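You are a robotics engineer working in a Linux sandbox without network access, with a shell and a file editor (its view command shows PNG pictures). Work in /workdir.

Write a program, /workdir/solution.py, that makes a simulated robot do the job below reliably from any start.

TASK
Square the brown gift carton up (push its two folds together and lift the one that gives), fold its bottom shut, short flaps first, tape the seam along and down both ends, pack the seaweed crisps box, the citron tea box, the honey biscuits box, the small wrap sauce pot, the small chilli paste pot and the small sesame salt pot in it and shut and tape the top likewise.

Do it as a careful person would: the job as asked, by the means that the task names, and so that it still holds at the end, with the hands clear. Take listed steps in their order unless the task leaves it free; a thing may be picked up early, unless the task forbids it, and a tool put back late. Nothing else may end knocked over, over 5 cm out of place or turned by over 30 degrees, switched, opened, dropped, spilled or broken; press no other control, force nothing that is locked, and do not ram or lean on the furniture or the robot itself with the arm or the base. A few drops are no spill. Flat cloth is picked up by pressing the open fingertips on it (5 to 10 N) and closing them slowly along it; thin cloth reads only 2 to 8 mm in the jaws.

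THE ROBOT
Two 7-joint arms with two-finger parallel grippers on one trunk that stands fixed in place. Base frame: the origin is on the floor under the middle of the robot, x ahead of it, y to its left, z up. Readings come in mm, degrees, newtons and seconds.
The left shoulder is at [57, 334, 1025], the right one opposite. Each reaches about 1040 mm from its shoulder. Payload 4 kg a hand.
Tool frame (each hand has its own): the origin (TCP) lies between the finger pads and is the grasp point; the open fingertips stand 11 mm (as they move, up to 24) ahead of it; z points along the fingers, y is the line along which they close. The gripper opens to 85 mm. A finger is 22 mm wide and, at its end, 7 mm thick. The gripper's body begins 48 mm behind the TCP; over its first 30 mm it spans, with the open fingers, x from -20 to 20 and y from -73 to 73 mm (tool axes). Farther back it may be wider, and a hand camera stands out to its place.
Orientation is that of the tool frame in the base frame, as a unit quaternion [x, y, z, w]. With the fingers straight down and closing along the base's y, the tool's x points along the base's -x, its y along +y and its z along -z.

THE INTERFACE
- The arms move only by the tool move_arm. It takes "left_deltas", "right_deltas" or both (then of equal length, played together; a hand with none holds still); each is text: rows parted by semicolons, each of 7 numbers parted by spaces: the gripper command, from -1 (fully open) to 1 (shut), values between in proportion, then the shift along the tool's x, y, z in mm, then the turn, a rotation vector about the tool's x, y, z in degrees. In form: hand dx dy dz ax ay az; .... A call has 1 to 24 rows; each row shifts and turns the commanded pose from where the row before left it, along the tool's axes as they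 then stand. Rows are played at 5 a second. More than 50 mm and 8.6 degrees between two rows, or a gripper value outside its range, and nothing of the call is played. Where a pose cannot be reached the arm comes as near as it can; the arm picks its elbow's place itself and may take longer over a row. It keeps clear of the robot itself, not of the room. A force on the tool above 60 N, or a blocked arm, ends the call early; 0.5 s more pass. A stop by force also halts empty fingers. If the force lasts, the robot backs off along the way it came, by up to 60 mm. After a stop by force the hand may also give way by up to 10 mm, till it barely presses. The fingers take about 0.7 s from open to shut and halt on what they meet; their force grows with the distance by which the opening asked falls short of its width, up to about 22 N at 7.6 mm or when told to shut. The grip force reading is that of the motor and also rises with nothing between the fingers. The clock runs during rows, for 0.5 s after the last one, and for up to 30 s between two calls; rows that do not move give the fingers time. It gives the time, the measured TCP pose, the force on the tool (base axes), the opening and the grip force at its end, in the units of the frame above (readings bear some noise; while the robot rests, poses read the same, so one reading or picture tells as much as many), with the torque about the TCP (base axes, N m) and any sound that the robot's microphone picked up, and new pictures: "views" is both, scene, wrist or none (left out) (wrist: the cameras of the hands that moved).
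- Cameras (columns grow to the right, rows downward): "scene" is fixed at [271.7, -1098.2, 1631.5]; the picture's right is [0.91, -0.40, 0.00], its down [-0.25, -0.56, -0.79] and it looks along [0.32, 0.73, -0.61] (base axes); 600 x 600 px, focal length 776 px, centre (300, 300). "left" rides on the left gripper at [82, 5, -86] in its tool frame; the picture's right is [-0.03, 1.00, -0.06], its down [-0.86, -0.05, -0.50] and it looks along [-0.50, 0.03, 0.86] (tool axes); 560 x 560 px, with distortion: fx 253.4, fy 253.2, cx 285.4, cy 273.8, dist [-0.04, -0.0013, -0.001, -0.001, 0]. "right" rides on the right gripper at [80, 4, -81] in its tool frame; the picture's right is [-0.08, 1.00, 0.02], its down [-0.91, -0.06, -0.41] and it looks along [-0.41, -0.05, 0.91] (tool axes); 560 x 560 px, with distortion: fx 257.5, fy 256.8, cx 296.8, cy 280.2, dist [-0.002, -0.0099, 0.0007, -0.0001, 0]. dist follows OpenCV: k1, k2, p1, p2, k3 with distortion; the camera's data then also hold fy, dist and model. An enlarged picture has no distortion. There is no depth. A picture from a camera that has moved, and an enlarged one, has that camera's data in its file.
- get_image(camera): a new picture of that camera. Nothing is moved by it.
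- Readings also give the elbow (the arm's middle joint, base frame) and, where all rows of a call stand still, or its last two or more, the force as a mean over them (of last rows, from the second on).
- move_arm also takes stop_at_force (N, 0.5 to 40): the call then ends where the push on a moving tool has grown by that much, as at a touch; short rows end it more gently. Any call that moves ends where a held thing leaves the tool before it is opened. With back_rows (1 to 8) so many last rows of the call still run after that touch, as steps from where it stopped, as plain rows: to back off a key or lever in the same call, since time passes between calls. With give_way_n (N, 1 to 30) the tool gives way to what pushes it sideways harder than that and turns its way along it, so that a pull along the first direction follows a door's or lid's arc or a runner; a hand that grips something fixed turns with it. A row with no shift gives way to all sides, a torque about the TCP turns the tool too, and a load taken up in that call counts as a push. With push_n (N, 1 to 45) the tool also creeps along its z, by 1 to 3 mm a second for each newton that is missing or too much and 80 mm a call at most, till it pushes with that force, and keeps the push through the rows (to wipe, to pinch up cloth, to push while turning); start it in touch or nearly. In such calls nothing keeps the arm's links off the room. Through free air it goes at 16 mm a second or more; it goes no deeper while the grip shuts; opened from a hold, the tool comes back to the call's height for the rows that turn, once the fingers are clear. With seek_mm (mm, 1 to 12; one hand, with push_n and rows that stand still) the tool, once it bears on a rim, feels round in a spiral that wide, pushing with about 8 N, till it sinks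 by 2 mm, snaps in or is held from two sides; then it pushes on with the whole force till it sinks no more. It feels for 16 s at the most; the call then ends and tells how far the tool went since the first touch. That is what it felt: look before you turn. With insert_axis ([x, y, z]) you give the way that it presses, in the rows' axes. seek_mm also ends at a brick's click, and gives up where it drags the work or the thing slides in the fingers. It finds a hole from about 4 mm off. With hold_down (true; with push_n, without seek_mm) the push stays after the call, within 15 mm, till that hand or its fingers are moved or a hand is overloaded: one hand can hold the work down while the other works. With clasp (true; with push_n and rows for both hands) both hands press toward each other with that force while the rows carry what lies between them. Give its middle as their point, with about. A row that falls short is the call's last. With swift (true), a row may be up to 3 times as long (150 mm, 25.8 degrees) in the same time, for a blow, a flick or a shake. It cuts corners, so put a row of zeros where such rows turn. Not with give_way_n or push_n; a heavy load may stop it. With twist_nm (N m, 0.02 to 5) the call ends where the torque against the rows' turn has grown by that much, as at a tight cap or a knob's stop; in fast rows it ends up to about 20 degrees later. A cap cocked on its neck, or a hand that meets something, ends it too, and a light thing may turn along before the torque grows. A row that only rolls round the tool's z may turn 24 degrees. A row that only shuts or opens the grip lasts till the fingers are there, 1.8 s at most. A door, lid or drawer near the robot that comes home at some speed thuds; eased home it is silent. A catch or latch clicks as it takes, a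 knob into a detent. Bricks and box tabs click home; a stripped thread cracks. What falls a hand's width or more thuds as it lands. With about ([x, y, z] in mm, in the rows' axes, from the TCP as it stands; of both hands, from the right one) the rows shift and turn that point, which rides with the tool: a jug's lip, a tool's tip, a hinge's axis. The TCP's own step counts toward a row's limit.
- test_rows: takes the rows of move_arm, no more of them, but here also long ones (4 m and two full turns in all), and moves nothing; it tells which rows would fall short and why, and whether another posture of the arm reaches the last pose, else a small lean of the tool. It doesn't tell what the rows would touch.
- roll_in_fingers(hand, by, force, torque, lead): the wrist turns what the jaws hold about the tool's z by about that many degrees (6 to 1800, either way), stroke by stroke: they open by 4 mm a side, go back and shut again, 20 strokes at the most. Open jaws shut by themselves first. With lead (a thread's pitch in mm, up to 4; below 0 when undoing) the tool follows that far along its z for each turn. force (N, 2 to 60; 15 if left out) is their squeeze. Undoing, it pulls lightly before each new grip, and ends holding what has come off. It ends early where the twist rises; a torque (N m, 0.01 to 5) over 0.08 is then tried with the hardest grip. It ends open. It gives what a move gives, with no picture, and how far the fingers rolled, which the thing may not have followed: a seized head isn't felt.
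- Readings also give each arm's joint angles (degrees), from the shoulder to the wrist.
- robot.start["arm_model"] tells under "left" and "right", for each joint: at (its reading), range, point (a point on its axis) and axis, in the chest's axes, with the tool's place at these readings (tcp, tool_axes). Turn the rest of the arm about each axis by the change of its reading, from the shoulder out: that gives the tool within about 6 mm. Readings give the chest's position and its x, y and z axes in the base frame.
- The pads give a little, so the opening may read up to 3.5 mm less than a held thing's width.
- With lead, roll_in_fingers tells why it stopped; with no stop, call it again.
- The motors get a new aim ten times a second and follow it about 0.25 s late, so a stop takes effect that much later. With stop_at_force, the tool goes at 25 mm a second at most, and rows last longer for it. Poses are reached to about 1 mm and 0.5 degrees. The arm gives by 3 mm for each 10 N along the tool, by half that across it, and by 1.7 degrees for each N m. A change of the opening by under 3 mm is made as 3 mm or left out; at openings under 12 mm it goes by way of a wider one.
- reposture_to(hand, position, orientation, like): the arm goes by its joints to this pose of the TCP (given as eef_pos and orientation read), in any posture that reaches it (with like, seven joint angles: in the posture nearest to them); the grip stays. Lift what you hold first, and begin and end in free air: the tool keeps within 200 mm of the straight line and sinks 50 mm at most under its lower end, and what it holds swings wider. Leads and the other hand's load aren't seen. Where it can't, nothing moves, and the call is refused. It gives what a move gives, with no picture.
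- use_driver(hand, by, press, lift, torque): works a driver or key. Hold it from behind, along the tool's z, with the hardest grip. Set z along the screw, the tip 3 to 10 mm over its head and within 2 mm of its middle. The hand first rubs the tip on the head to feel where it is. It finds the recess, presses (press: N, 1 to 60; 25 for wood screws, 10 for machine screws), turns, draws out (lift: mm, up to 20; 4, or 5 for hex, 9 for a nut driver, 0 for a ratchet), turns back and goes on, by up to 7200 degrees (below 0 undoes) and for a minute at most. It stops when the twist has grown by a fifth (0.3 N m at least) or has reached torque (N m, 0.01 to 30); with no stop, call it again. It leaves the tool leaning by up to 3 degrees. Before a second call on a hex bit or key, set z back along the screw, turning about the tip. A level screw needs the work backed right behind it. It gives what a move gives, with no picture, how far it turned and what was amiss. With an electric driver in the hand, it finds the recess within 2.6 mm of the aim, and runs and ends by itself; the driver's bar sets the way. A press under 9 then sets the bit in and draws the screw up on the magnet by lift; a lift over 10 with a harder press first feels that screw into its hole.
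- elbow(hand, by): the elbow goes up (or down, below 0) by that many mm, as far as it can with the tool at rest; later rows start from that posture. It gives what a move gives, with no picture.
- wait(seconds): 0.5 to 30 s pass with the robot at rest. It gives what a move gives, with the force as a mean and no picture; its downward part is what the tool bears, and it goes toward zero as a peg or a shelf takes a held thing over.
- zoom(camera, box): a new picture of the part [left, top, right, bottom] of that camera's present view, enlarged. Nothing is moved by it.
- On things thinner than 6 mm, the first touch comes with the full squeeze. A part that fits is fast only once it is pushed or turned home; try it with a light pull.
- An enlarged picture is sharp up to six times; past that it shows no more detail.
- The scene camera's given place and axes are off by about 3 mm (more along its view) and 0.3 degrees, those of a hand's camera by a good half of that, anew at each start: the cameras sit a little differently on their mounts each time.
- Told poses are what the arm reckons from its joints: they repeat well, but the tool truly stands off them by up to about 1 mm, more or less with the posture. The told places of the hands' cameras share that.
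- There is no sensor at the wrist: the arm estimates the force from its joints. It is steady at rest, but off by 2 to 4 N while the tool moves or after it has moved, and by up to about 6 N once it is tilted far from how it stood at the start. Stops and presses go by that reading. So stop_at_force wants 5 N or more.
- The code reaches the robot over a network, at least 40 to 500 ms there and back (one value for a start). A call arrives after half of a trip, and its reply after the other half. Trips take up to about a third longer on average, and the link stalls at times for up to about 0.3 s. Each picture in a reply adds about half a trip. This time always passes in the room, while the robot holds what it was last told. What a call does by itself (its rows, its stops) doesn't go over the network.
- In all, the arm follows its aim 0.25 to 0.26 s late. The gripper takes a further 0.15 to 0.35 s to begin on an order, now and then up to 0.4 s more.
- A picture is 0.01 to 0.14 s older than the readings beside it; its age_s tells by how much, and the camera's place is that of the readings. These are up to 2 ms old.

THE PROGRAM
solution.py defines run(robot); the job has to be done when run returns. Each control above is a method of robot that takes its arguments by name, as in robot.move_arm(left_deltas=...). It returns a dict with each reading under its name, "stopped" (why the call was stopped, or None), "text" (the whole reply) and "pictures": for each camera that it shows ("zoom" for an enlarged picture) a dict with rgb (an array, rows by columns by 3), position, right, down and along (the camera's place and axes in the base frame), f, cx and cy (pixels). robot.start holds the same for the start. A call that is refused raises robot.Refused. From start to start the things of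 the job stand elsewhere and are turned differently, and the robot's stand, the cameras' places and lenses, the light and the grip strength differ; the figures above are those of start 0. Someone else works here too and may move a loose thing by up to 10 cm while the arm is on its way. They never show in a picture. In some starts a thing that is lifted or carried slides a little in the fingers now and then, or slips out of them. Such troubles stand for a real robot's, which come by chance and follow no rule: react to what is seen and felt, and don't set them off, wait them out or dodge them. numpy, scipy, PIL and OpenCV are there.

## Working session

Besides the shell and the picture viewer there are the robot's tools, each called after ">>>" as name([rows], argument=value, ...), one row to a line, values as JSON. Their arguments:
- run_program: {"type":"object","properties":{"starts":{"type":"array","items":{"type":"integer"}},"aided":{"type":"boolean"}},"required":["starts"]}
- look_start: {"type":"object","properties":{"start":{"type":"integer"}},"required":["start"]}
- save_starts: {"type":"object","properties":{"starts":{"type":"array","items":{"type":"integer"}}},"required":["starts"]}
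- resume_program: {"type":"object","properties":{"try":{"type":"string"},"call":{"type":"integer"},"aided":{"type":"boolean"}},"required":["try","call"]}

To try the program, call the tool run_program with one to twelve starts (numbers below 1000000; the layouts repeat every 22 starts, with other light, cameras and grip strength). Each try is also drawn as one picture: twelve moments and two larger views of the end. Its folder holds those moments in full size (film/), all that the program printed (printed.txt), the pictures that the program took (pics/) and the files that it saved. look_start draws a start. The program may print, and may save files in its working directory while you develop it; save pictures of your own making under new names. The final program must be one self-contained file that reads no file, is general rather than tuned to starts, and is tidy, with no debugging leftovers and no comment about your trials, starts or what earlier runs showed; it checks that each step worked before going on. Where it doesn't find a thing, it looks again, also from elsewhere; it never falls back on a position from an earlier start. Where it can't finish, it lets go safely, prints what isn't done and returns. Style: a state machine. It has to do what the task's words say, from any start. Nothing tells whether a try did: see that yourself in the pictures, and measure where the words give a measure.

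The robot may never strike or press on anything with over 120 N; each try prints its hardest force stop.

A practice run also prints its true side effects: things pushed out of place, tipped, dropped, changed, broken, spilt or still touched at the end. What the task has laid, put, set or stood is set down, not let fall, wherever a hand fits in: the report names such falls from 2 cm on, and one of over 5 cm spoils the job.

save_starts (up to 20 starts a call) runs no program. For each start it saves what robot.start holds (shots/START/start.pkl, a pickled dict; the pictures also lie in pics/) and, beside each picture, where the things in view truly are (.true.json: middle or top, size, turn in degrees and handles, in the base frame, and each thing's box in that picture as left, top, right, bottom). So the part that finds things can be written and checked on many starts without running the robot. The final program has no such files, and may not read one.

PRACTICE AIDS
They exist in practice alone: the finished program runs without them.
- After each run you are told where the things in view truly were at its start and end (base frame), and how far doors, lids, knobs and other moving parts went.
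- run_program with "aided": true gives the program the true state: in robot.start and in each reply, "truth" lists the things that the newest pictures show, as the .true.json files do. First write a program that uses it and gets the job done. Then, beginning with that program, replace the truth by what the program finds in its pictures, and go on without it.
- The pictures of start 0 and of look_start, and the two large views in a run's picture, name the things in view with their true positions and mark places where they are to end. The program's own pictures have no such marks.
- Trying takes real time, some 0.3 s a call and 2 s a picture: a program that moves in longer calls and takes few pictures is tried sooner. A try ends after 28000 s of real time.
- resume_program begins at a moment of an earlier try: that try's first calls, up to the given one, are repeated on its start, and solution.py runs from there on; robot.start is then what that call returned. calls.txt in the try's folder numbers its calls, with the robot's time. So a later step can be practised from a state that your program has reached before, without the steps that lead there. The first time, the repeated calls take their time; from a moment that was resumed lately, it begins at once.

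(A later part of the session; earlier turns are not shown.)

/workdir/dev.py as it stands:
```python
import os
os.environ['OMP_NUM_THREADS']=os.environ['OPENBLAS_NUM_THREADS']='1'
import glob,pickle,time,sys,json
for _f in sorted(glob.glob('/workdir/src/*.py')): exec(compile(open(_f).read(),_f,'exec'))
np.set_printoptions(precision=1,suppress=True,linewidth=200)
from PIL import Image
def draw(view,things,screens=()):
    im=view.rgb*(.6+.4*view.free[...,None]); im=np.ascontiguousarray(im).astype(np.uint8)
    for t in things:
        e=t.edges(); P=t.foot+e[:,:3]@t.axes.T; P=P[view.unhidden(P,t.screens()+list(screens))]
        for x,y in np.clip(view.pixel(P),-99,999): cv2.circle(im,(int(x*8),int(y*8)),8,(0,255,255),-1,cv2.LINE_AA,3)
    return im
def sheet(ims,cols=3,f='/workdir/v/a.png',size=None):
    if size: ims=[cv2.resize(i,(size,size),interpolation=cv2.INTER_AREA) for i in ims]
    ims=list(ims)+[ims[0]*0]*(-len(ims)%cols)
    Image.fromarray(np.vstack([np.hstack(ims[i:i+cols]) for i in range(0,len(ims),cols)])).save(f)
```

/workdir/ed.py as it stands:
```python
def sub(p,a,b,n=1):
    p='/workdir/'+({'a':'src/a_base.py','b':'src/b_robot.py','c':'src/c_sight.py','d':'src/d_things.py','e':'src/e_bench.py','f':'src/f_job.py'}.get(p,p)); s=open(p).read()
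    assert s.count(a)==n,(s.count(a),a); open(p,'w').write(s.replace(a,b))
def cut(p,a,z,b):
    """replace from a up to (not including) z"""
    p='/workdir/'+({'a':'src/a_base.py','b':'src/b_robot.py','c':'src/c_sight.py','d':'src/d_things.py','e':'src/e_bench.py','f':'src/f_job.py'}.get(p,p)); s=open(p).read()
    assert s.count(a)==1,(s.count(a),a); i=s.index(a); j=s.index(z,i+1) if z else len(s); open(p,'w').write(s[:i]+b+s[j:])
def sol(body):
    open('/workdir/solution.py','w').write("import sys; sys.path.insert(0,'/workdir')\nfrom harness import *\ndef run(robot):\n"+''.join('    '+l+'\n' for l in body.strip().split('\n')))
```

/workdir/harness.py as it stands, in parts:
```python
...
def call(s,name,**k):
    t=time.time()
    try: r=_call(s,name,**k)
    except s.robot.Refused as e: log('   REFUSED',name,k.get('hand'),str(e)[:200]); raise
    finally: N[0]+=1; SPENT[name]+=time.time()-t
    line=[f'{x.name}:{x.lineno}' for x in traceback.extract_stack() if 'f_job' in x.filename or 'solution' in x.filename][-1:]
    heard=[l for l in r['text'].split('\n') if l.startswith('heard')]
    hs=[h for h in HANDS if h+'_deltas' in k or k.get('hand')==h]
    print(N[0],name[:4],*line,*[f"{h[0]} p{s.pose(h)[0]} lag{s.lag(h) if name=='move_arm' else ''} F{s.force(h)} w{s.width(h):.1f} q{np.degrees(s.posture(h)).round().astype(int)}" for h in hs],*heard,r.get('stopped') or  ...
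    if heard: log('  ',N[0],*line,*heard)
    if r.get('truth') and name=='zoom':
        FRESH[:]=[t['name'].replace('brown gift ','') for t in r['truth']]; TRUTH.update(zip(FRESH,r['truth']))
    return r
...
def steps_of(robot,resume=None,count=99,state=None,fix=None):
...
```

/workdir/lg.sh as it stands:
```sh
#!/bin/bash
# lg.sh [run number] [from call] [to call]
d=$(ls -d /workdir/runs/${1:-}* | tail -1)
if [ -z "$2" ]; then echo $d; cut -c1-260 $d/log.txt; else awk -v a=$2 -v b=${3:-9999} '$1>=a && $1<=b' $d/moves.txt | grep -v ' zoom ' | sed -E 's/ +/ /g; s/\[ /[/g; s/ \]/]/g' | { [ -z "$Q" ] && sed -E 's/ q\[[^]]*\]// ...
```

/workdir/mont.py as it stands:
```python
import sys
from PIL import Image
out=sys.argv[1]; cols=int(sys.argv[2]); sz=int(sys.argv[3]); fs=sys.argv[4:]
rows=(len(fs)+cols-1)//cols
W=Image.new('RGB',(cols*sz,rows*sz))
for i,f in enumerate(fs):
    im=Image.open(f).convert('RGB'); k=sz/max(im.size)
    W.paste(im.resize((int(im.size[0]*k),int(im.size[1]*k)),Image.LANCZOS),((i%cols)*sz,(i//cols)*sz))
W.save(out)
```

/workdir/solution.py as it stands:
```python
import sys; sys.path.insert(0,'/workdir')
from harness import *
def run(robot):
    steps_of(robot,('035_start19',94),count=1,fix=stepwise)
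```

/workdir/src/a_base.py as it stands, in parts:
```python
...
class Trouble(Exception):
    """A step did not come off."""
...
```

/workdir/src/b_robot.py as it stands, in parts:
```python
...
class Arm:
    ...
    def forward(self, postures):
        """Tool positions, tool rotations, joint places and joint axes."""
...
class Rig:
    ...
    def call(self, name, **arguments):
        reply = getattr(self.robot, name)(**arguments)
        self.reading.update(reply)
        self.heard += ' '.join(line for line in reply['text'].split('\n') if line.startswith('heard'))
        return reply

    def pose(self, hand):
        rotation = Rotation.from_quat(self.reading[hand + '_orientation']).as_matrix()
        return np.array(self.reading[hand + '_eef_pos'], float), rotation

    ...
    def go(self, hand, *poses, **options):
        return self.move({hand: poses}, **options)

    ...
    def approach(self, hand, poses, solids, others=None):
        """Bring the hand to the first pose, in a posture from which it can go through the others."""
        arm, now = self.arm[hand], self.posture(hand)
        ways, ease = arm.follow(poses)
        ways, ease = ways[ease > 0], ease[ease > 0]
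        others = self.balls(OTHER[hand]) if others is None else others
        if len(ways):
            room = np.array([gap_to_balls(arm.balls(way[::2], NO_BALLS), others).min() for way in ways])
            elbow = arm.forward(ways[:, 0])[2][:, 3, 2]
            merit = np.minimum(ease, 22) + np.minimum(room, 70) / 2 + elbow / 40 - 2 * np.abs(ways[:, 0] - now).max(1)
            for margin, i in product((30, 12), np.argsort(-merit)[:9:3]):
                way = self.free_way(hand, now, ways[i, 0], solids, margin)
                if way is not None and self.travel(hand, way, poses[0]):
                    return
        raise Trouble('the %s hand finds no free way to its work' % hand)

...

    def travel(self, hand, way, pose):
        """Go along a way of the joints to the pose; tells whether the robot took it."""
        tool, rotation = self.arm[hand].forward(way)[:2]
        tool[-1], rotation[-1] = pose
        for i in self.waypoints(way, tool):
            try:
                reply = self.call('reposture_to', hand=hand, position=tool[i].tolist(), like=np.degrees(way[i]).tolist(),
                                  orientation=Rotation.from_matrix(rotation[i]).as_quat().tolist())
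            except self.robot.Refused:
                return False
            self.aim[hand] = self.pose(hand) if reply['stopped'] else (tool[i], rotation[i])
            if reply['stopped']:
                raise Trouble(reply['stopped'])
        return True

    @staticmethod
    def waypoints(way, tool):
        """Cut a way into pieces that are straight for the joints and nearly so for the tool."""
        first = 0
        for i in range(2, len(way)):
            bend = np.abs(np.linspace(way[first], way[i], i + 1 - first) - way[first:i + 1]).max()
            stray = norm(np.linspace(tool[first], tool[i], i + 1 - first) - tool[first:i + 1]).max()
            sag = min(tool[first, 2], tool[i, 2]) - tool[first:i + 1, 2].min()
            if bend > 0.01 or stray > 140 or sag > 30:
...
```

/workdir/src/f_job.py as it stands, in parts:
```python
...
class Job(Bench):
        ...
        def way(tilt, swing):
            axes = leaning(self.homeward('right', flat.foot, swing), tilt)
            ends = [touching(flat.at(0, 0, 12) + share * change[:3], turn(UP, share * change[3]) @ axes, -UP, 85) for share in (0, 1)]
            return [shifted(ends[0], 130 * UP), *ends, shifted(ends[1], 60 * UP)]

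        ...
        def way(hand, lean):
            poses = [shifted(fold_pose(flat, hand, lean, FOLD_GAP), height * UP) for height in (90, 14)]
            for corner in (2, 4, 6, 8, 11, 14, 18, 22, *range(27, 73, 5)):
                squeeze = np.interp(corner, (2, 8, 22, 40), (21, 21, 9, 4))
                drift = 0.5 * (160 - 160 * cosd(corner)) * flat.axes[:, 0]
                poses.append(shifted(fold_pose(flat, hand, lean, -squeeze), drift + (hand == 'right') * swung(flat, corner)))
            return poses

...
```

```bash
cd /workdir && ./lg.sh
```

```text
/workdir/runs/036_start19
94 FOLD_LONG_FLAPS t=211 real=28
  P 96 297 lb=91.4 rb=91.5 lw=88.2 rw=88.2 [-8.1 -83.1 127.6] y-1 [-1.1 80.8 127.6] l lag[0.1 0. -0.3] F[0.3 0.5 0.2] r lag[-1.4 0.8 3.7] F[-0.3 1.4 3.7]
   99 confirm carton [650.8 -234.9 729.4] -88.8 s=0.33 l=90 r=90 c=88 err [0.3 -0.4 -1.6] lb=91.7 rb=91.9 lw=88.2 rw=88.2
  P 101 299 lb=91.7 rb=91.9 lw=88.2 rw=88.2 [-5.1 -83. 127.6] y-1 [0.4 80.9 127.6] l lag[0.1 -0.1 -0.2] F[-1.9 0.8 0.] r lag[-1.5 0.8 3.4] F[-0.5 1.8 3.]
  P 103 300 lb=91.7 rb=91.9 lw=88.2 rw=88.2 [-5.1 -83. 127.6] y-1 [0.4 80.9 127.6] l lag[-0.2 -0.1 0.3] F[-2.1 0.6 -0.2] r lag[-1.5 0.6 3.1] F[-0.5 1.5 3.1]
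  P 105 301 fb=22.5 lb=91.7 rb=91.9 lw=88 rw=88 [-6.1 -81.9 127.6] y-1 [0.5 81.9 127.6] l lag[-0.6 -0.7 0.8] F[-0.7 -0.7 2.2] r lag[-1.5 1. 3.3] F[-0.4 2.4 2.5]
  P 107 301 fb=46.1 lb=91.5 rb=91.7 lw=87.8 rw=87.8 [-6.1 -81.9 127.6] y-1 [0.5 81.9 127.6] l lag[-1. -0.6 1.2] F[-0.4 -1.5 2.9] r lag[-1.6 1.3 3.6] F[0.1 2.7 2.7]
  P 109 301 fb=61.7 lb=91.5 rb=91.7 lw=87.9 rw=87.9 [-6.1 -80.9 127.6] y-1 [0.5 81.9 127.6] l lag[-0.8 -0.2 1.4] F[-0.7 -2. 3.2] r lag[-1.5 1.5 3.6] F[0.1 3.1 2.7]
  P 111 303 fb=61.7 lb=89 rb=86.7 lw=87.6 [-6.1 -79.9 127.6] y0 [0.5 83.9 127.6] l lag[-1. 0.7 1.4] F[-0.1 -0.3 3.7] r lag[-0. -0.6 0.1] F[0.1 1.8 -0.4]
  P 113 306 fb=61.7 lb=89 rb=86.7 lw=87.6 [-6.1 -79.9 127.6] y0 [0.5 83.9 127.6] l lag[-1. 0.7 1.4] F[0. 0. 3.4] r lag[-0.1 -0.7 0.3] F[0.2 1.7 0.]
  P 117 307 bb=10.5 fb=61.9 lb=89 rb=86.9 lw=87.9 [-6.1 -80.9 127.6] y-1 [0.5 81.9 127.6] l lag[-0.8 -0.5 1.3] F[-0.6 -1.5 4.3] r lag[-0.1 1. -0.3] F[0.7 4.9 -1.3]
  P 119 307 bb=36.5 fb=62.3 lb=88.8 rb=87.7 lw=88.5 rw=88.5 [-6.2 -83.9 127.6] y-1 [0.4 79.9 127.6] l lag[-0.4 -1.8 0.9] F[-0.5 -2.8 4.1] r lag[-0.3 2.1 4.] F[-1.2 5.9 2.9]
  P 121 307 bb=67.8 fb=61.9 lb=88.8 rb=89 lw=88.4 rw=88.4 [-5.1 -81. 127.6] y-1 [-0.5 83. 127.6] l lag[-0.6 0.2 1.] F[1.5 0.2 4.] r lag[0.2 -0. 4.8] F[-0.1 0.4 6.8]
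  P 123 307 bb=87 fb=61.8 lb=89.4 rb=89.6 lw=87.6 rw=87.6 [-6. -78.9 127.6] y0 [-0.5 84. 127.6] l lag[-1.3 0.7 1.3] F[0.7 -0.1 4.8] r lag[-2.4 0.3 4.6] F[-0.5 -0.2 3.6]
  P 125 308 bb=90 fb=61.8 lb=89.7 rb=89.7 lw=87.6 rw=87.6 [-6. -78.9 127.6] y0 [-0.4 85. 127.6] l lag[-1.3 0.9 1.3] F[0.9 0.5 4.7] r lag[-2.2 0.4 5.3] F[-0.1 -1.2 5.6]
  P 127 308 bb=90 fb=61.8 lb=89.7 rb=89.7 lw=87.6 rw=87.6 [-6. -78.9 127.6] y0 [-0.4 85. 127.6] l lag[-1.3 0.9 1.3] F[1. 0.6 4.6] r lag[-2.2 0.3 7.8] F[-0.4 -1. 8.6]
  P 129 309 bb=90 fb=56.3 lb=89.7 rb=89.7 lw=87.6 rw=87.6 [-6. -78.9 127.6] y0 [-0.4 85. 127.6] l lag[-1.2 0.6 2.2] F[-0.8 -0.7 2.1] r lag[-2.2 0.6 7.8] F[-0.4 -0.8 8.2]
  P 131 310 bb=90 fb=34.9 lb=89.7 rb=89.7 bt=3 lw=87.6 rw=87.6 [-6. -77.9 127.6] y0 [-0.4 85. 127.6] l lag[-1.4 0.5 0.3] F[-0.9 0.7 0.] r lag[-2.2 0.8 7.8] F[-0.4 -1. 8.5]
  P 133 314 bb=90 fb=34.9 lb=89.7 rb=89.7 bt=2.9 lw=87.6 rw=87.6 [-6. -77.9 127.6] y0 [-0.4 85. 127.6] l lag[-1.6 0.6 0.3] F[-0.8 0.5 -0.3] r lag[-2.2 0.8 7.8] F[-0.5 -1. 8.5]
  P 138 315 bb=90 fb=34.9 lb=89.7 rb=89.7 bt=2.9 lw=87.6 rw=87.6 [-6. -78.9 127.6] y0 [-0.4 85. 127.6] l lag[0.8 0.1 0.4] F[-0.6 0.8 1.] r lag[-2.1 0.8 7.8] F[-0.4 -1.6 8.7]
  P 140 315 bb=90 fb=51.1 lb=89.7 rb=89.7 bt=2.9 lw=87.6 rw=87.6 [-6. -77.9 127.6] y0 [-0.4 85. 127.6] l lag[0.7 -0.3 3.1] F[-0.8 -0.4 5.1] r lag[-2.1 0.9 7.8] F[-0.4 -1.1 8.4]
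  P 142 315 bb=90 fb=67.8 lb=89.7 rb=89.7 lw=87.6 rw=87.6 [-6. -77.9 127.6] y0 [-0.4 85. 127.6] l lag[1. 0.7 6.1] F[-0.4 0.6 7.1] r lag[-2.1 0.8 7.8] F[-0.3 -1.3 8.5]
  P 144 315 bb=90 fb=81.3 lb=89.7 rb=89.7 lw=87.6 rw=87.6 [-6. -78.9 127.6] y0 [-0.4 85. 127.6] l lag[1.5 0.7 6.8] F[0. 0.9 8.8] r lag[-2.1 0.7 7.8] F[-0.4 -1.3 8.5]
  P 146 316 bb=90 fb=86.7 lb=89.7 rb=89.7 lw=87.6 rw=87.6 [-6. -78.9 127.6] y0 [-0.4 85. 127.6] l lag[1.4 1. 6.3] F[0.5 1.3 7.2] r lag[-2.1 0.6 7.8] F[-0.4 -1.7 8.8]
  P 148 316 bb=90 fb=89 lb=89.7 rb=89.7 lw=87.6 rw=87.6 [-6. -78.9 127.6] y0 [-0.4 85. 127.6] l lag[1.6 0.6 8.7] F[-0.2 -0.3 9.8] r lag[-2.1 0.6 7.8] F[-0.4 -1.3 8.3]
  P 150 316 bb=90 fb=89.7 lb=89.7 rb=89.7 lw=87.6 rw=87.6 [-6. -78.9 127.6] y0 [-0.4 85. 127.6] l lag[1.6 0.8 9.7] F[-0.4 -0.6 10.9] r lag[-2.1 0.8 7.8] F[-0.4 -0.9 8.3]
  P 152 318 bb=89.9 fb=90 lb=89.7 rb=89.7 lw=87.6 rw=87.6 [-6. -78.9 127.6] y0 [-0.4 85. 127.6] l lag[1.6 0.9 9.6] F[-0.8 -0.8 10.8] r lag[1. 0.9 -0.7] F[1.5 -0.8 0.1]
152 TAKE_GUN t=272 real=121
{'move_arm': 58, 'get_image': 16, 'reposture_to': 17, 'zoom': 1}
```

```bash
cd /workdir && python - <<'EOF'
from ed import *
sol("j=steps_of(robot,('036_start19',152),count=4,fix=stepwise)")
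EOF
```

```text
(no output)
```

>>> resume_program(try="036_start19", call=152, aided=true)

```text
start 19: the program ran to its end; ended at 414 s after 95 calls; force stops 0; side effects: none; picture: runs/037_start19/film.png
truly, at the start (base frame, mm): brown gift carton middle [670.0, -205.0, 732.0], turned -111.0 degrees; seaweed crisps box middle [623.0, 172.0, 752.0], turned 11.0 degrees; brown gift carton inside top [633.0, -190.0, 814.0], turned -111.0 degrees; citron tea box middle [643.0, 3.0, 752.0], turned -6.0 degrees; honey biscuits box middle [629.0, 98.0, 752.0], turned 166.0 degrees; small wrap sauce pot middle [702.0, 169.0, 752.0], turned -91.0 degrees; small chilli paste pot middle [706.0, 86.0, 752.0], turned -53.0 degrees; small sesame salt pot middle [735.0, 21.0, 752.0], turned 173.0 degrees; brown gift carton front bottom flap middle [590.0, -174.0, 732.0], turned to 0.0 degrees (shut 90.0, open 0.0); brown gift carton left bottom flap middle [602.0, -152.0, 739.0], turned to 0.0 degrees (shut 90.0, open 0.0); brown gift carton back bottom flap middle [532.0, -323.0, 742.0], turned to 0.0 degrees (shut 90.0, open 0.0); brown gift carton right bottom flap middle [527.0, -348.0, 735.0], turned to -0.0 degrees (shut 90.0, open 0.0); brown gift carton left wall middle [679.0, -181.0, 739.0], turned to 2.0 degrees (shut 90.0, open 0.0); brown gift carton back wall middle [613.0, -354.0, 742.0], turned to 178.0 degrees (shut 90.0, open 0.0); brown gift carton left top flap middle [756.0, -211.0, 739.0], turned to 0.0 degrees (shut 90.0, open 0.0); brown gift carton front top flap middle [751.0, -236.0, 732.0], turned to 0.0 degrees (shut 90.0, open 0.0)
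truly, at the end (base frame, mm): brown gift carton middle [570.0, -240.0, 857.0], turned -87.0 degrees; seaweed crisps box middle [623.0, 172.0, 752.0], turned 11.0 degrees; brown gift carton inside top [652.0, -236.0, 897.0], turned -87.0 degrees; citron tea box middle [643.0, 3.0, 752.0], turned -6.0 degrees; honey biscuits box middle [629.0, 98.0, 752.0], turned 166.0 degrees; small wrap sauce pot middle [702.0, 169.0, 752.0], turned -91.0 degrees; small chilli paste pot middle [706.0, 86.0, 752.0], turned -53.0 degrees; small sesame salt pot middle [735.0, 21.0, 752.0], turned 173.0 degrees; brown gift carton front bottom flap middle [611.0, -238.0, 902.0], turned to 90.3 degrees (shut 90.0, open 0.0); brown gift carton right bottom flap middle [657.0, -305.0, 899.0], turned to 90.0 degrees (shut 90.0, open 0.0); brown gift carton left bottom flap middle [647.0, -173.0, 899.0], turned to 90.0 degrees (shut 90.0, open 0.0); brown gift carton back bottom flap middle [693.0, -241.0, 902.0], turned to 90.2 degrees (shut 90.0, open 0.0); brown gift carton right wall middle [657.0, -346.0, 857.0], turned to 87.6 degrees (shut 90.0, open 0.0); brown gift carton left wall middle [647.0, -132.0, 857.0], turned to 87.6 degrees (shut 90.0, open 0.0); brown gift carton front top flap middle [571.0, -240.0, 771.0], turned to 0.4 degrees (shut 90.0, open 0.0); brown gift carton back wall middle [734.0, -239.0, 857.0], turned to 92.4 degrees (shut 90.0, open 0.0)
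truly, parts that move: brown gift carton front bottom flap turns from 90 (shut) to 0 (open) degrees: 0 at the start, -0.1 to 90.3 on the way, 90.3 at the end; brown gift carton left bottom flap turns from 90 (shut) to 0 (open) degrees: 0 at the start, 0 to 91.7 on the way, 90 at the end; brown gift carton back bottom flap turns from 90 (shut) to 0 (open) degrees: 0 at the start, 0 to 90.3 on the way, 90.2 at the end; brown gift carton right bottom flap turns from 90 (shut) to 0 (open) degrees: -0 at the start, -0 to 91.9 on the way, 90 at the end; brown gift carton left wall turns from 90 (shut) to 0 (open) degrees: 2 at the start, 2 to 88.5 on the way, 87.6 at the end; brown gift carton back wall turns from 90 (shut) to 0 (open) degrees: 178 at the start, 91.5 to 178 on the way, 92.4 at the end; brown gift carton left top flap turns from 90 (shut) to 0 (open) degrees: 0 at the start, 0 to 0 on the way, -0 at the end; brown gift carton front top flap turns from 90 (shut) to 0 (open) degrees: 0 at the start, 0 to 0.7 on the way, 0.4 at the end
```

```bash
cd /workdir && ./lg.sh
```

```text
/workdir/runs/037_start19
152 TAKE_GUN t=272 real=76
  P 154 345 bb=89.9 fb=90 lb=89.7 rb=89.7 lw=87.6 rw=87.6 [-6. -78.9 127.6] y0 [-0.4 85. 127.6] l lag[1.7 0.9 9.6] F[-0.8 -0.9 10.8] r lag[0.5 1.1 0.2] F[1. -1.5 -0.3]
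   157 confirm tape gun [738.3 -547.9 729.4] 0.9 s=0.57 err [0.3 -0.9 -0.6] -0
  P 159 347 bb=89.9 fb=90 lb=89.7 rb=89.7 lw=87.6 [-6. -78.9 127.6] y0 [-0.4 85. 127.6] l lag[1.7 1. 9.6] F[-0.8 -0.6 10.9] r lag[-0.8 -0.8 0.4] F[-0. 2. 1.1]
  P 161 348 bb=89.9 fb=90 lb=89.7 rb=89.7 lw=87.6 [-6. -78.9 127.6] y0 [-0.4 85. 127.6] l lag[1.7 1.1 9.6] F[-0.8 -0.7 10.9] r lag[-0.6 0.2 1.2] F[-0.8 -0.1 3.3]
  P 163 350 bb=89.9 fb=90 lb=89.7 rb=89.7 lw=87.6 [-5. -79. 127.6] y0 [-0.4 85. 127.6] l lag[1.7 1.1 9.6] F[-0.9 -0.7 11.] r lag[-0.1 -0.3 0.9] F[0.2 -0.2 -6.9]
163 TAPE t=287 real=99
   REFUSED reposture_to right it found no way there; nothing moved
   REFUSED reposture_to right it found no way there; nothing moved
   REFUSED reposture_to right it found no way there; nothing moved
  P 170 368 bb=89.8 fb=90 lb=89.7 rb=89.7 lw=87.6 [-5. -79. 127.6] y0 [-0.4 85. 127.6] l lag[1.7 1.2 9.7] F[-1.2 -0.7 11.3] r lag[0.6 0. -0.1] F[4.2 2.6 -4.7]
  P 172 362 bb=89.8 fb=90 lb=89.7 rb=89.7 lw=87.6 [-5. -79. 127.6] y0 [-0.4 85. 127.6] l lag[1.7 1.3 9.6] F[-0.8 -0.1 10.9] r lag[-0.7 -0.2 -0.5] F[3. 1.9 -5.]
  P 174 363 bb=89.8 fb=90 lb=89.7 rb=89.7 lw=87.6 [-5. -79. 127.6] y0 [-0.4 85. 127.6] l lag[1.7 1.3 9.7] F[-1.1 -0.4 11.4] r lag[0.3 0.2 0.2] F[1.7 1.5 -4.4]
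  P 176 364 bb=89.8 fb=90 lb=89.7 rb=89.7 lw=87.6 [-5. -79. 127.6] y0 [-0.4 85. 127.6] l lag[1.7 1.3 9.6] F[-1.2 -0.3 11.2] r lag[3.7 0.2 0.4] F[7.1 1.8 -5.1]
   177 roll:364 heard: rip
  P 178 364 bb=89.8 fb=90 lb=89.7 rb=89.7 lw=87.6 [-6. -77.9 127.6] y0 [-0.4 85. 127.6] l lag[1.6 1.4 9.6] F[-1.3 -0.5 11.4] r lag[4.8 -0.1 0.3] F[7.7 2.3 -5.4]
   179 roll:365 heard: rip, rip
  P 180 365 bb=89.8 fb=90 lb=89.7 rb=89.7 lw=87.6 [-6. -77.9 127.6] y0 [-1.4 86. 127.6] l lag[1.2 1.8 9.5] F[-1.6 -0.3 11.5] r lag[4.2 0.2 -1.1] F[5.1 2.2 -5.9]
  P 182 370 bb=89.8 fb=90 lb=89.7 rb=89.7 lw=87.6 [-6. -77.9 127.6] y0 [-0.4 86. 127.6] l lag[1.2 1.9 9.6] F[-1.5 -0.2 11.3] r lag[0.6 0.4 -0.2] F[1.8 2.4 -5.]
   183 roll:362 heard: rip
  P 184 362 bb=90 fb=90 lb=89.7 rb=89.7 lw=87.6 [-6. -77.9 127.6] y0 [-1.4 86. 127.6] l lag[1.2 1.8 9.5] F[-1.3 -0.3 11.3] r lag[0.6 0.8 0.3] F[0.6 1.9 -5.5]
  P 186 363 bb=90 fb=90 lb=89.7 rb=89.7 lw=87.6 [-6. -77.9 127.6] y0 [-1.4 86. 127.6] l lag[1.2 1.8 9.5] F[-1. 0.2 11.] r lag[-0.3 0.9 2.7] F[2.9 0.5 2.9]
  P 188 364 bb=90.3 fb=90 lb=90 rb=90 lw=87.6 [-6. -77.9 127.6] y0 [-1.4 86. 127.6] l lag[1.2 1.7 9.4] F[-1. 0.1 11.] r lag[-0.3 0.9 4.5] F[1.3 1.5 6.]
   189 roll:365 heard: rip, rip, rip
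   190 roll:365 heard: rip
  P 191 365 bb=90.3 fb=90.3 lb=90 rb=90 lw=87.6 [-6. -77.9 127.6] y0 [-1.4 86. 127.6] l lag[1.2 1.7 9.3] F[-1.1 0.1 10.7] r lag[-1.6 1.2 4.8] F[3.7 3.1 7.4]
  P 193 372 bb=90.3 fb=90.3 lb=90 rb=90 lw=87.6 [-6. -78.9 127.6] y0 [-0.5 84. 127.6] l lag[0.3 0.2 0.8] F[-0.4 0.1 -0.5] r lag[-1.7 1.6 4.6] F[3. 2.6 7.6]
   195 tape:374 heard: rip, rip, rip
  P 196 374 bb=90.3 fb=90.3 lb=90 rb=90 lw=87.6 rw=87.6 [-6. -78.9 127.6] y0 [-1.5 84. 127.6] l lag[-0. -0.2 -0.2] F[0.4 0.6 1.4] r lag[-0.1 2.2 4.4] F[5.1 2.5 7.1]
  P 199 375 bb=90.3 fb=90.3 lb=90 lw=87.6 [-2.1 -80. 127.6] y1 [1.5 82.9 127.6] l lag[0. 0. -0.3] F[1. 0.1 0.7] r lag[-0.6 2.5 -1.1] F[1.8 1.3 -3.9]
  P 201 383 bb=90.3 fb=90.3 lb=90 lw=87.6 [-2.1 -80. 127.6] y1 [1.5 82.9 127.6] l lag[-0.1 0.4 -0.3] F[0.9 0.1 0.7] r lag[-0.3 2.5 -1.] F[1.8 1.3 -4.1]
  P 206 384 bb=90.3 fb=90.3 lb=90 rb=90 lw=87.6 rw=87.6 [-2.1 -80. 127.6] y1 [1.5 82.9 127.6] l lag[-0.1 -0.4 0.1] F[-0.3 -0.1 0.9] r lag[-0.6 2.6 -1.1] F[2.9 1.1 -4.]
  P 208 385 bb=90.3 fb=90.3 lb=90 rb=90 lw=87.6 rw=87.6 [-2.1 -80. 127.6] y1 [1.5 83.9 127.6] l lag[-0.1 0. 7.] F[-1.9 -1.1 8.] r lag[-0.7 2.5 -1.] F[2.8 1.1 -4.]
  P 210 385 bb=90.3 fb=90.3 lb=90 rb=90 lw=87.6 rw=87.6 [-2. -79. 127.6] y1 [1.5 83.9 127.6] l lag[-0.1 0.5 8.9] F[-2.9 -1.1 10.4] r lag[-0.7 2.4 -1.] F[2.9 1.1 -4.]
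  P 212 362 bb=90.3 fb=90.3 lb=90 rb=90 lw=87.6 rw=87.6 [-2. -79. 127.6] y1 [1.5 83.9 127.6] l lag[-0.1 0.5 8.9] F[-3. -1. 10.4] r lag[-0.7 2.4 -1.] F[2.9 1. -4.]
  P 214 363 bb=90.3 fb=90.3 lb=90 rb=90 lw=87.6 rw=87.6 [-2. -79. 127.6] y1 [1.5 83.9 127.6] l lag[-0.1 0.5 8.9] F[-2.9 -1.1 10.4] r lag[-0.6 2.5 -1.1] F[-0.3 -0.1 -3.5]
   215 roll:364 heard: rip
  P 216 364 bb=90.3 fb=90.3 lb=90 rb=90 lw=87.6 rw=87.6 [-0. -79.1 127.6] y1 [3.5 83.9 127.6] l lag[1.5 0.6 9.1] F[0. 0.3 8.7] r lag[-3.3 1.5 -0.7] F[-5.1 -0.8 -3.8]
  P 218 364 bb=90.3 fb=90.3 lb=90 rb=90 lw=87.6 rw=87.6 [-0.1 -80.1 127.6] y1 [4.5 83.8 127.6] l lag[1.8 0.4 9.1] F[0.9 0.5 9.] r lag[-4.7 0.9 -1.] F[-5.8 0.1 -4.]
   219 roll:365 heard: rip, rip
  P 220 365 bb=90.2 fb=90.3 lb=90 rb=90 lw=87.6 rw=87.6 [0.9 -80.1 127.6] y1 [4.5 83.8 127.6] l lag[2.5 0.1 9.] F[1.4 0.5 9.] r lag[-3.7 2. -0.1] F[-2.5 0.5 -3.3]
  P 222 387 bb=90.2 fb=90.3 lb=90 rb=90 lw=87.6 rw=87.6 [0.9 -80.1 127.6] y1 [4.5 83.8 127.6] l lag[2.5 0.1 9.] F[1.4 0.5 9.] r lag[-0.6 2.1 -0.9] F[3.2 3.6 -4.8]
  P 224 388 bb=90.2 fb=90.3 lb=90 rb=90 lw=87.6 rw=87.6 [-1.1 -81.1 127.6] y1 [2.5 82.9 127.6] l lag[-0.2 -1. 1.2] F[0.9 -0.3 0.5] r lag[-0.3 2.4 -0.9] F[3.2 3.7 -4.7]
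  P 229 390 bb=90.2 fb=90.3 lb=90 lw=87.6 [0.9 -81.1 127.6] y1 [4.5 82.8 127.6] l lag[0.4 -0. -0.2] F[0.9 -0.3 1.6] r lag[0.1 2.3 -0.5] F[1.7 -0.1 -3.7]
   230 tape:391 heard: snap
  P 231 391 bb=90.2 fb=90.3 lb=90 rb=90 lw=87.6 [0.9 -81.1 127.6] y1 [4.5 82.8 127.6] l lag[0.3 -0. -0.2] F[0.7 -0.5 1.] r lag[0.4 1.8 0.2] F[1.7 1.8 -6.2]
231 STOW_GUN t=384 real=247
   REFUSED reposture_to right it found no way there; nothing moved
   REFUSED reposture_to right it found no way there; nothing moved
   REFUSED reposture_to right it found no way there; nothing moved
  P 243 401 bb=90.2 rb=90 rw=87.6 [0.9 -81.1 127.6] y1 [4.5 82.8 127.6] l lag[0.3 -0.1 -0.2] F[-0.4 -1.4 0.6] r lag[-1.1 -0.3 -1.2] F[1.5 1.6 -1.7]
244 INSPECT t=409 real=276
   247 locate carton [652.9 -240.2 729.4] -87.3 s=0.43 l=90 r=90 n=80 f=86 c=87 err [0.9 -1.2 -1.6] bb=90.2 fb=90.3 lb=90 rb=90 lw=87.6 rw=87.6
247 ROLL_OVER t=414 real=280
{'move_arm': 117, 'get_image': 19, 'reposture_to': 64, 'zoom': 1}
```

```bash
cd /workdir && Q=1 W=170 ./lg.sh 037 162 170; Q=1 W=170 ./lg.sh 037 226 246; ls runs/037_start19/film; python mont.py v/a.png 3 560 runs/037_start19/o_247_locate.jpg runs/037_start19/o_157_confirm.jpg $(ls runs/037_start19/film/* | tail -4)
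```

```text
162 move take_gun:350 r p[691.8 -564.7 896.3] lag[-0.3 0. 0.9] F[-0.2 -0.2 -6.9] w22.0 q[-34 44 -15 78 -1 37 27] 
163 get_ take_gun:350 
167 repo tape:367 r p[666.1 -595.8 1004.2] lag F[1. -2.2 -5.3] w22.0 q[-78 58 -53 95 111 -31 73] 
168 repo tape:367 r p[657. -586. 1009.1] lag F[0.4 -1.5 -4.2] w22.0 q[-80 59 -55 96 115 -31 74] 
169 move tape:368 r p[656.1 -557.4 940.9] lag[0.1 -0.6 -0.1] F[2.7 -4.1 -4.7] w22.0 q[-81 70 -60 101 110 -22 90] 
170 get_ tape:368 
226 repo tape:389 l p[439.5 525.1 1084.8] lag F[-0.4 -1.1 0.4] w30.1 q[-36 7 -3 94 -9 66 36] 
227 move tape:390 r p[643.7 -34.1 1021.6] lag[2.3 0.2 -0.7] F[2.5 -1.9 -4.] w22.0 q[20 50 -52 98 113 89 92] 
228 move tape:390 r p[642.5 7.7 1041.2] lag[2.3 -0.1 -0.5] F[-0.1 -1.7 -3.7] w22.0 q[23 50 -54 92 111 88 93] 
229 get_ tape:390 
230 move tape:391 r p[641.8 16.9 1141.9] lag[1.9 -0.4 0.2] F[1.8 -1.7 -6.2] w22.0 q[22 43 -58 82 105 88 107] heard: snap 
231 get_ tape:391 
232 repo stow_gun:398 r p[707.6 -553.5 1295.3] lag F[1.6 -1.2 -3.9] w22.0 q[-18 30 -37 78 104 76 118] 
234 repo stow_gun:398 r p[705.6 -554.7 1291.9] lag F[1.4 -0.8 -5.5] w22.0 q[-17 30 -35 78 103 76 118] 
236 repo stow_gun:398 r p[703. -555.4 1285.6] lag F[0.6 -2.2 -5.1] w22.0 q[-17 30 -35 78 102 76 119] 
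238 repo stow_gun:398 r p[769.7 -372.8 1158.3] lag F[0.7 -1.6 -5.8] w22.0 q[-9 32 -32 64 56 60 54] 
239 repo stow_gun:398 r p[691.9 -563.9 874.9] lag F[2.4 -1. -2.9] w22.0 q[-39 47 -26 79 14 35 16] 
240 move stow_gun:399 r p[691.7 -564.9 791.5] lag[-0.4 -0.2 1.1] F[1.2 -1. -4.3] w22.0 q[-38 54 -22 82 15 24 16] 
241 move stow_gun:400 r p[692.3 -565.7 766.5] lag[0.2 -1. 16.1] F[0.2 -1.3 -4.8] w22.0 q[-38 56 -22 82 15 22 16] stopped in row 13 (right hand): the force on the tool cha
242 move stow_gun:401 r p[692. -564.6 765.3] lag[-0.3 1.1 -1.2] F[1.6 -1.5 -1.7] w50.5 q[-37 56 -22 82 16 22 16] 
243 get_ stow_gun:401 
244 move stow_gun:402 r p[692.3 -565.2 875.5] lag[0. 0.5 -1.] F[2.1 -1.7 -1.2] w50.5 q[-39 47 -25 78 13 35 17] 
245 move inspect:60 r p[692.5 -565.2 875.5] lag[0.2 0.5 -1.] F[2.1 -1.7 -0.9] w85.0 q[-39 47 -25 78 13 35 17] 
246 repo inspect:60 r p[501.5 -257.5 1098.2] lag F[1. -1.1 0.8] w85.0 q[-19 -3 -26 109 -4 40 4] 
00_211s.png
01_263s.png
02_281s.png
03_298s.png
04_301s.png
05_312s.png
06_323s.png
07_356s.png
08_359s.png
09_365s.png
10_382s.png
11_414s.png
```

View /workdir/v/a.png

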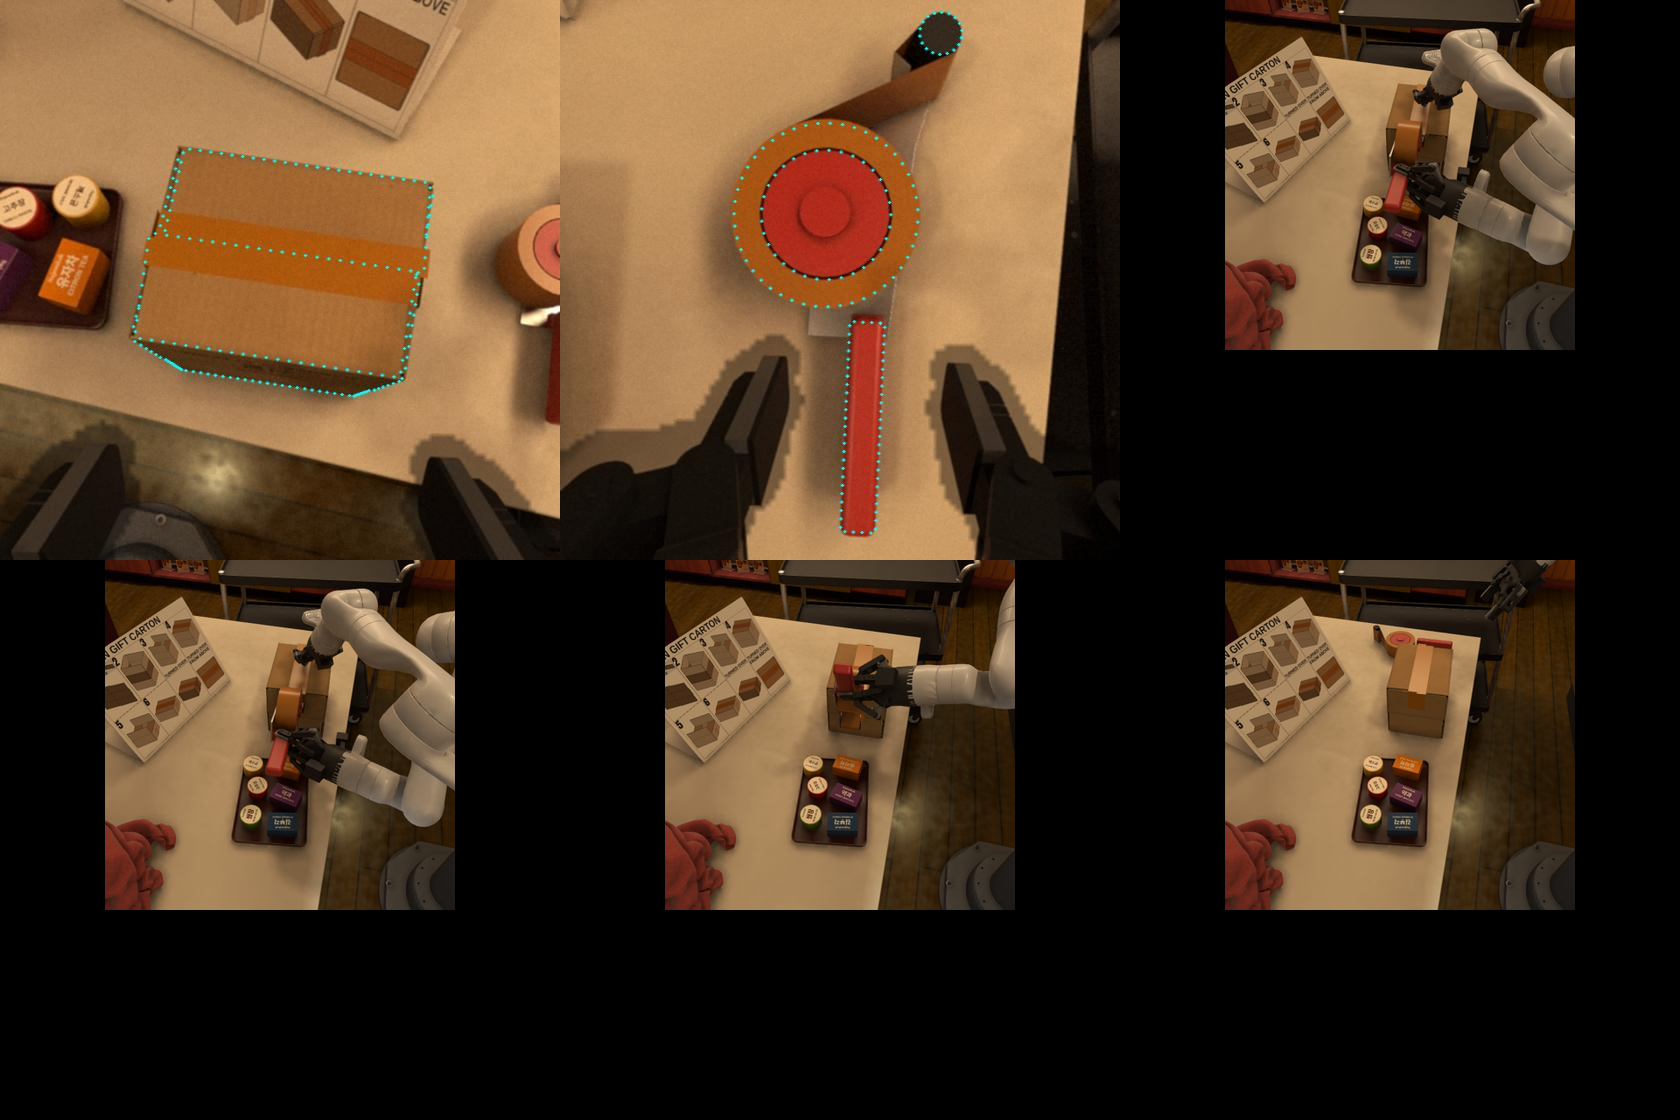

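```bash
cd /workdir && python - <<'EOF'
from ed import *
cut('b',"    def travel(","    @staticmethod",'''    def travel(self, hand, way, pose):
        """Go along a way of the joints to the pose; a piece that the robot refuses is halved."""
        tool, rotation = self.arm[hand].forward(way)[:2]
        tool[-1], rotation[-1] = pose
        here, stops = 0, list(self.waypoints(way, tool))
        while stops:
            i = stops[0]
            try:
                reply = self.call('reposture_to', hand=hand, position=tool[i].tolist(), like=np.degrees(way[i]).tolist(),
                                  orientation=Rotation.from_matrix(rotation[i]).as_quat().tolist())
                self.aim[hand] = self.pose(hand) if reply['stopped'] else (tool[i], rotation[i])
                if reply['stopped']:
                    raise Trouble(reply['stopped'])
            except self.robot.Refused:
                if i - here > 3:
                    stops.insert(0, (here + i) // 2)
                    continue
                self.go(hand, *zip(tool[here + 1:i + 1], rotation[here + 1:i + 1]))
            here = stops.pop(0)

''')
sub('b',"""                if way is not None and self.travel(hand, way, poses[0]):
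                    return
""","""                if way is not None:
                    return self.travel(hand, way, poses[0])
""")
sol('''
def fix(j): j.carton.angle.update(near=90,far=90)
j=steps_of(robot,('037_start19',247),fix=fix)''')
EOF
```

```text
(no output)
```

>>> resume_program(try="037_start19", call=247, aided=true)

```text
refused: call: 1 to 241 in that try
```

```bash
cd /workdir && ./lg.sh
```

```text
/workdir/runs/037_start19
152 TAKE_GUN t=272 real=76
  P 154 345 bb=89.9 fb=90 lb=89.7 rb=89.7 lw=87.6 rw=87.6 [-6. -78.9 127.6] y0 [-0.4 85. 127.6] l lag[1.7 0.9 9.6] F[-0.8 -0.9 10.8] r lag[0.5 1.1 0.2] F[1. -1.5 -0.3]
   157 confirm tape gun [738.3 -547.9 729.4] 0.9 s=0.57 err [0.3 -0.9 -0.6] -0
  P 159 347 bb=89.9 fb=90 lb=89.7 rb=89.7 lw=87.6 [-6. -78.9 127.6] y0 [-0.4 85. 127.6] l lag[1.7 1. 9.6] F[-0.8 -0.6 10.9] r lag[-0.8 -0.8 0.4] F[-0. 2. 1.1]
  P 161 348 bb=89.9 fb=90 lb=89.7 rb=89.7 lw=87.6 [-6. -78.9 127.6] y0 [-0.4 85. 127.6] l lag[1.7 1.1 9.6] F[-0.8 -0.7 10.9] r lag[-0.6 0.2 1.2] F[-0.8 -0.1 3.3]
  P 163 350 bb=89.9 fb=90 lb=89.7 rb=89.7 lw=87.6 [-5. -79. 127.6] y0 [-0.4 85. 127.6] l lag[1.7 1.1 9.6] F[-0.9 -0.7 11.] r lag[-0.1 -0.3 0.9] F[0.2 -0.2 -6.9]
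163 TAPE t=287 real=99
   REFUSED reposture_to right it found no way there; nothing moved
   REFUSED reposture_to right it found no way there; nothing moved
   REFUSED reposture_to right it found no way there; nothing moved
  P 170 368 bb=89.8 fb=90 lb=89.7 rb=89.7 lw=87.6 [-5. -79. 127.6] y0 [-0.4 85. 127.6] l lag[1.7 1.2 9.7] F[-1.2 -0.7 11.3] r lag[0.6 0. -0.1] F[4.2 2.6 -4.7]
  P 172 362 bb=89.8 fb=90 lb=89.7 rb=89.7 lw=87.6 [-5. -79. 127.6] y0 [-0.4 85. 127.6] l lag[1.7 1.3 9.6] F[-0.8 -0.1 10.9] r lag[-0.7 -0.2 -0.5] F[3. 1.9 -5.]
  P 174 363 bb=89.8 fb=90 lb=89.7 rb=89.7 lw=87.6 [-5. -79. 127.6] y0 [-0.4 85. 127.6] l lag[1.7 1.3 9.7] F[-1.1 -0.4 11.4] r lag[0.3 0.2 0.2] F[1.7 1.5 -4.4]
  P 176 364 bb=89.8 fb=90 lb=89.7 rb=89.7 lw=87.6 [-5. -79. 127.6] y0 [-0.4 85. 127.6] l lag[1.7 1.3 9.6] F[-1.2 -0.3 11.2] r lag[3.7 0.2 0.4] F[7.1 1.8 -5.1]
   177 roll:364 heard: rip
  P 178 364 bb=89.8 fb=90 lb=89.7 rb=89.7 lw=87.6 [-6. -77.9 127.6] y0 [-0.4 85. 127.6] l lag[1.6 1.4 9.6] F[-1.3 -0.5 11.4] r lag[4.8 -0.1 0.3] F[7.7 2.3 -5.4]
   179 roll:365 heard: rip, rip
  P 180 365 bb=89.8 fb=90 lb=89.7 rb=89.7 lw=87.6 [-6. -77.9 127.6] y0 [-1.4 86. 127.6] l lag[1.2 1.8 9.5] F[-1.6 -0.3 11.5] r lag[4.2 0.2 -1.1] F[5.1 2.2 -5.9]
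  P 182 370 bb=89.8 fb=90 lb=89.7 rb=89.7 lw=87.6 [-6. -77.9 127.6] y0 [-0.4 86. 127.6] l lag[1.2 1.9 9.6] F[-1.5 -0.2 11.3] r lag[0.6 0.4 -0.2] F[1.8 2.4 -5.]
   183 roll:362 heard: rip
  P 184 362 bb=90 fb=90 lb=89.7 rb=89.7 lw=87.6 [-6. -77.9 127.6] y0 [-1.4 86. 127.6] l lag[1.2 1.8 9.5] F[-1.3 -0.3 11.3] r lag[0.6 0.8 0.3] F[0.6 1.9 -5.5]
  P 186 363 bb=90 fb=90 lb=89.7 rb=89.7 lw=87.6 [-6. -77.9 127.6] y0 [-1.4 86. 127.6] l lag[1.2 1.8 9.5] F[-1. 0.2 11.] r lag[-0.3 0.9 2.7] F[2.9 0.5 2.9]
  P 188 364 bb=90.3 fb=90 lb=90 rb=90 lw=87.6 [-6. -77.9 127.6] y0 [-1.4 86. 127.6] l lag[1.2 1.7 9.4] F[-1. 0.1 11.] r lag[-0.3 0.9 4.5] F[1.3 1.5 6.]
   189 roll:365 heard: rip, rip, rip
   190 roll:365 heard: rip
  P 191 365 bb=90.3 fb=90.3 lb=90 rb=90 lw=87.6 [-6. -77.9 127.6] y0 [-1.4 86. 127.6] l lag[1.2 1.7 9.3] F[-1.1 0.1 10.7] r lag[-1.6 1.2 4.8] F[3.7 3.1 7.4]
  P 193 372 bb=90.3 fb=90.3 lb=90 rb=90 lw=87.6 [-6. -78.9 127.6] y0 [-0.5 84. 127.6] l lag[0.3 0.2 0.8] F[-0.4 0.1 -0.5] r lag[-1.7 1.6 4.6] F[3. 2.6 7.6]
   195 tape:374 heard: rip, rip, rip
  P 196 374 bb=90.3 fb=90.3 lb=90 rb=90 lw=87.6 rw=87.6 [-6. -78.9 127.6] y0 [-1.5 84. 127.6] l lag[-0. -0.2 -0.2] F[0.4 0.6 1.4] r lag[-0.1 2.2 4.4] F[5.1 2.5 7.1]
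  P 199 375 bb=90.3 fb=90.3 lb=90 lw=87.6 [-2.1 -80. 127.6] y1 [1.5 82.9 127.6] l lag[0. 0. -0.3] F[1. 0.1 0.7] r lag[-0.6 2.5 -1.1] F[1.8 1.3 -3.9]
  P 201 383 bb=90.3 fb=90.3 lb=90 lw=87.6 [-2.1 -80. 127.6] y1 [1.5 82.9 127.6] l lag[-0.1 0.4 -0.3] F[0.9 0.1 0.7] r lag[-0.3 2.5 -1.] F[1.8 1.3 -4.1]
  P 206 384 bb=90.3 fb=90.3 lb=90 rb=90 lw=87.6 rw=87.6 [-2.1 -80. 127.6] y1 [1.5 82.9 127.6] l lag[-0.1 -0.4 0.1] F[-0.3 -0.1 0.9] r lag[-0.6 2.6 -1.1] F[2.9 1.1 -4.]
  P 208 385 bb=90.3 fb=90.3 lb=90 rb=90 lw=87.6 rw=87.6 [-2.1 -80. 127.6] y1 [1.5 83.9 127.6] l lag[-0.1 0. 7.] F[-1.9 -1.1 8.] r lag[-0.7 2.5 -1.] F[2.8 1.1 -4.]
  P 210 385 bb=90.3 fb=90.3 lb=90 rb=90 lw=87.6 rw=87.6 [-2. -79. 127.6] y1 [1.5 83.9 127.6] l lag[-0.1 0.5 8.9] F[-2.9 -1.1 10.4] r lag[-0.7 2.4 -1.] F[2.9 1.1 -4.]
  P 212 362 bb=90.3 fb=90.3 lb=90 rb=90 lw=87.6 rw=87.6 [-2. -79. 127.6] y1 [1.5 83.9 127.6] l lag[-0.1 0.5 8.9] F[-3. -1. 10.4] r lag[-0.7 2.4 -1.] F[2.9 1. -4.]
  P 214 363 bb=90.3 fb=90.3 lb=90 rb=90 lw=87.6 rw=87.6 [-2. -79. 127.6] y1 [1.5 83.9 127.6] l lag[-0.1 0.5 8.9] F[-2.9 -1.1 10.4] r lag[-0.6 2.5 -1.1] F[-0.3 -0.1 -3.5]
   215 roll:364 heard: rip
  P 216 364 bb=90.3 fb=90.3 lb=90 rb=90 lw=87.6 rw=87.6 [-0. -79.1 127.6] y1 [3.5 83.9 127.6] l lag[1.5 0.6 9.1] F[0. 0.3 8.7] r lag[-3.3 1.5 -0.7] F[-5.1 -0.8 -3.8]
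  P 218 364 bb=90.3 fb=90.3 lb=90 rb=90 lw=87.6 rw=87.6 [-0.1 -80.1 127.6] y1 [4.5 83.8 127.6] l lag[1.8 0.4 9.1] F[0.9 0.5 9.] r lag[-4.7 0.9 -1.] F[-5.8 0.1 -4.]
   219 roll:365 heard: rip, rip
  P 220 365 bb=90.2 fb=90.3 lb=90 rb=90 lw=87.6 rw=87.6 [0.9 -80.1 127.6] y1 [4.5 83.8 127.6] l lag[2.5 0.1 9.] F[1.4 0.5 9.] r lag[-3.7 2. -0.1] F[-2.5 0.5 -3.3]
  P 222 387 bb=90.2 fb=90.3 lb=90 rb=90 lw=87.6 rw=87.6 [0.9 -80.1 127.6] y1 [4.5 83.8 127.6] l lag[2.5 0.1 9.] F[1.4 0.5 9.] r lag[-0.6 2.1 -0.9] F[3.2 3.6 -4.8]
  P 224 388 bb=90.2 fb=90.3 lb=90 rb=90 lw=87.6 rw=87.6 [-1.1 -81.1 127.6] y1 [2.5 82.9 127.6] l lag[-0.2 -1. 1.2] F[0.9 -0.3 0.5] r lag[-0.3 2.4 -0.9] F[3.2 3.7 -4.7]
  P 229 390 bb=90.2 fb=90.3 lb=90 lw=87.6 [0.9 -81.1 127.6] y1 [4.5 82.8 127.6] l lag[0.4 -0. -0.2] F[0.9 -0.3 1.6] r lag[0.1 2.3 -0.5] F[1.7 -0.1 -3.7]
   230 tape:391 heard: snap
  P 231 391 bb=90.2 fb=90.3 lb=90 rb=90 lw=87.6 [0.9 -81.1 127.6] y1 [4.5 82.8 127.6] l lag[0.3 -0. -0.2] F[0.7 -0.5 1.] r lag[0.4 1.8 0.2] F[1.7 1.8 -6.2]
231 STOW_GUN t=384 real=247
   REFUSED reposture_to right it found no way there; nothing moved
   REFUSED reposture_to right it found no way there; nothing moved
   REFUSED reposture_to right it found no way there; nothing moved
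  P 243 401 bb=90.2 rb=90 rw=87.6 [0.9 -81.1 127.6] y1 [4.5 82.8 127.6] l lag[0.3 -0.1 -0.2] F[-0.4 -1.4 0.6] r lag[-1.1 -0.3 -1.2] F[1.5 1.6 -1.7]
244 INSPECT t=409 real=276
   247 locate carton [652.9 -240.2 729.4] -87.3 s=0.43 l=90 r=90 n=80 f=86 c=87 err [0.9 -1.2 -1.6] bb=90.2 fb=90.3 lb=90 rb=90 lw=87.6 rw=87.6
247 ROLL_OVER t=414 real=280
{'move_arm': 117, 'get_image': 19, 'reposture_to': 64, 'zoom': 1}
```

```bash
cd /workdir && cp runs/037_start19/ck_247.pkl runs/037_start19/ck_241.pkl && python - <<'EOF'
from ed import *
sub('harness.py',"str(e)[:200]); raise","str(e)[:200]); N[0]-=1; raise")
sub('lg.sh','then echo $d; cut','then echo $d; [ -z "$1" ] && [ "$(cat /tmp/seen)" = "$d" ] && exit; echo $d > /tmp/seen; cut')
sol('''
def fix(j): j.carton.angle.update(near=90,far=90)
j=steps_of(robot,('037_start19',241),fix=fix)''')
EOF
echo /workdir/runs/037_start19 > /tmp/seen
```

```text
(no output)
```

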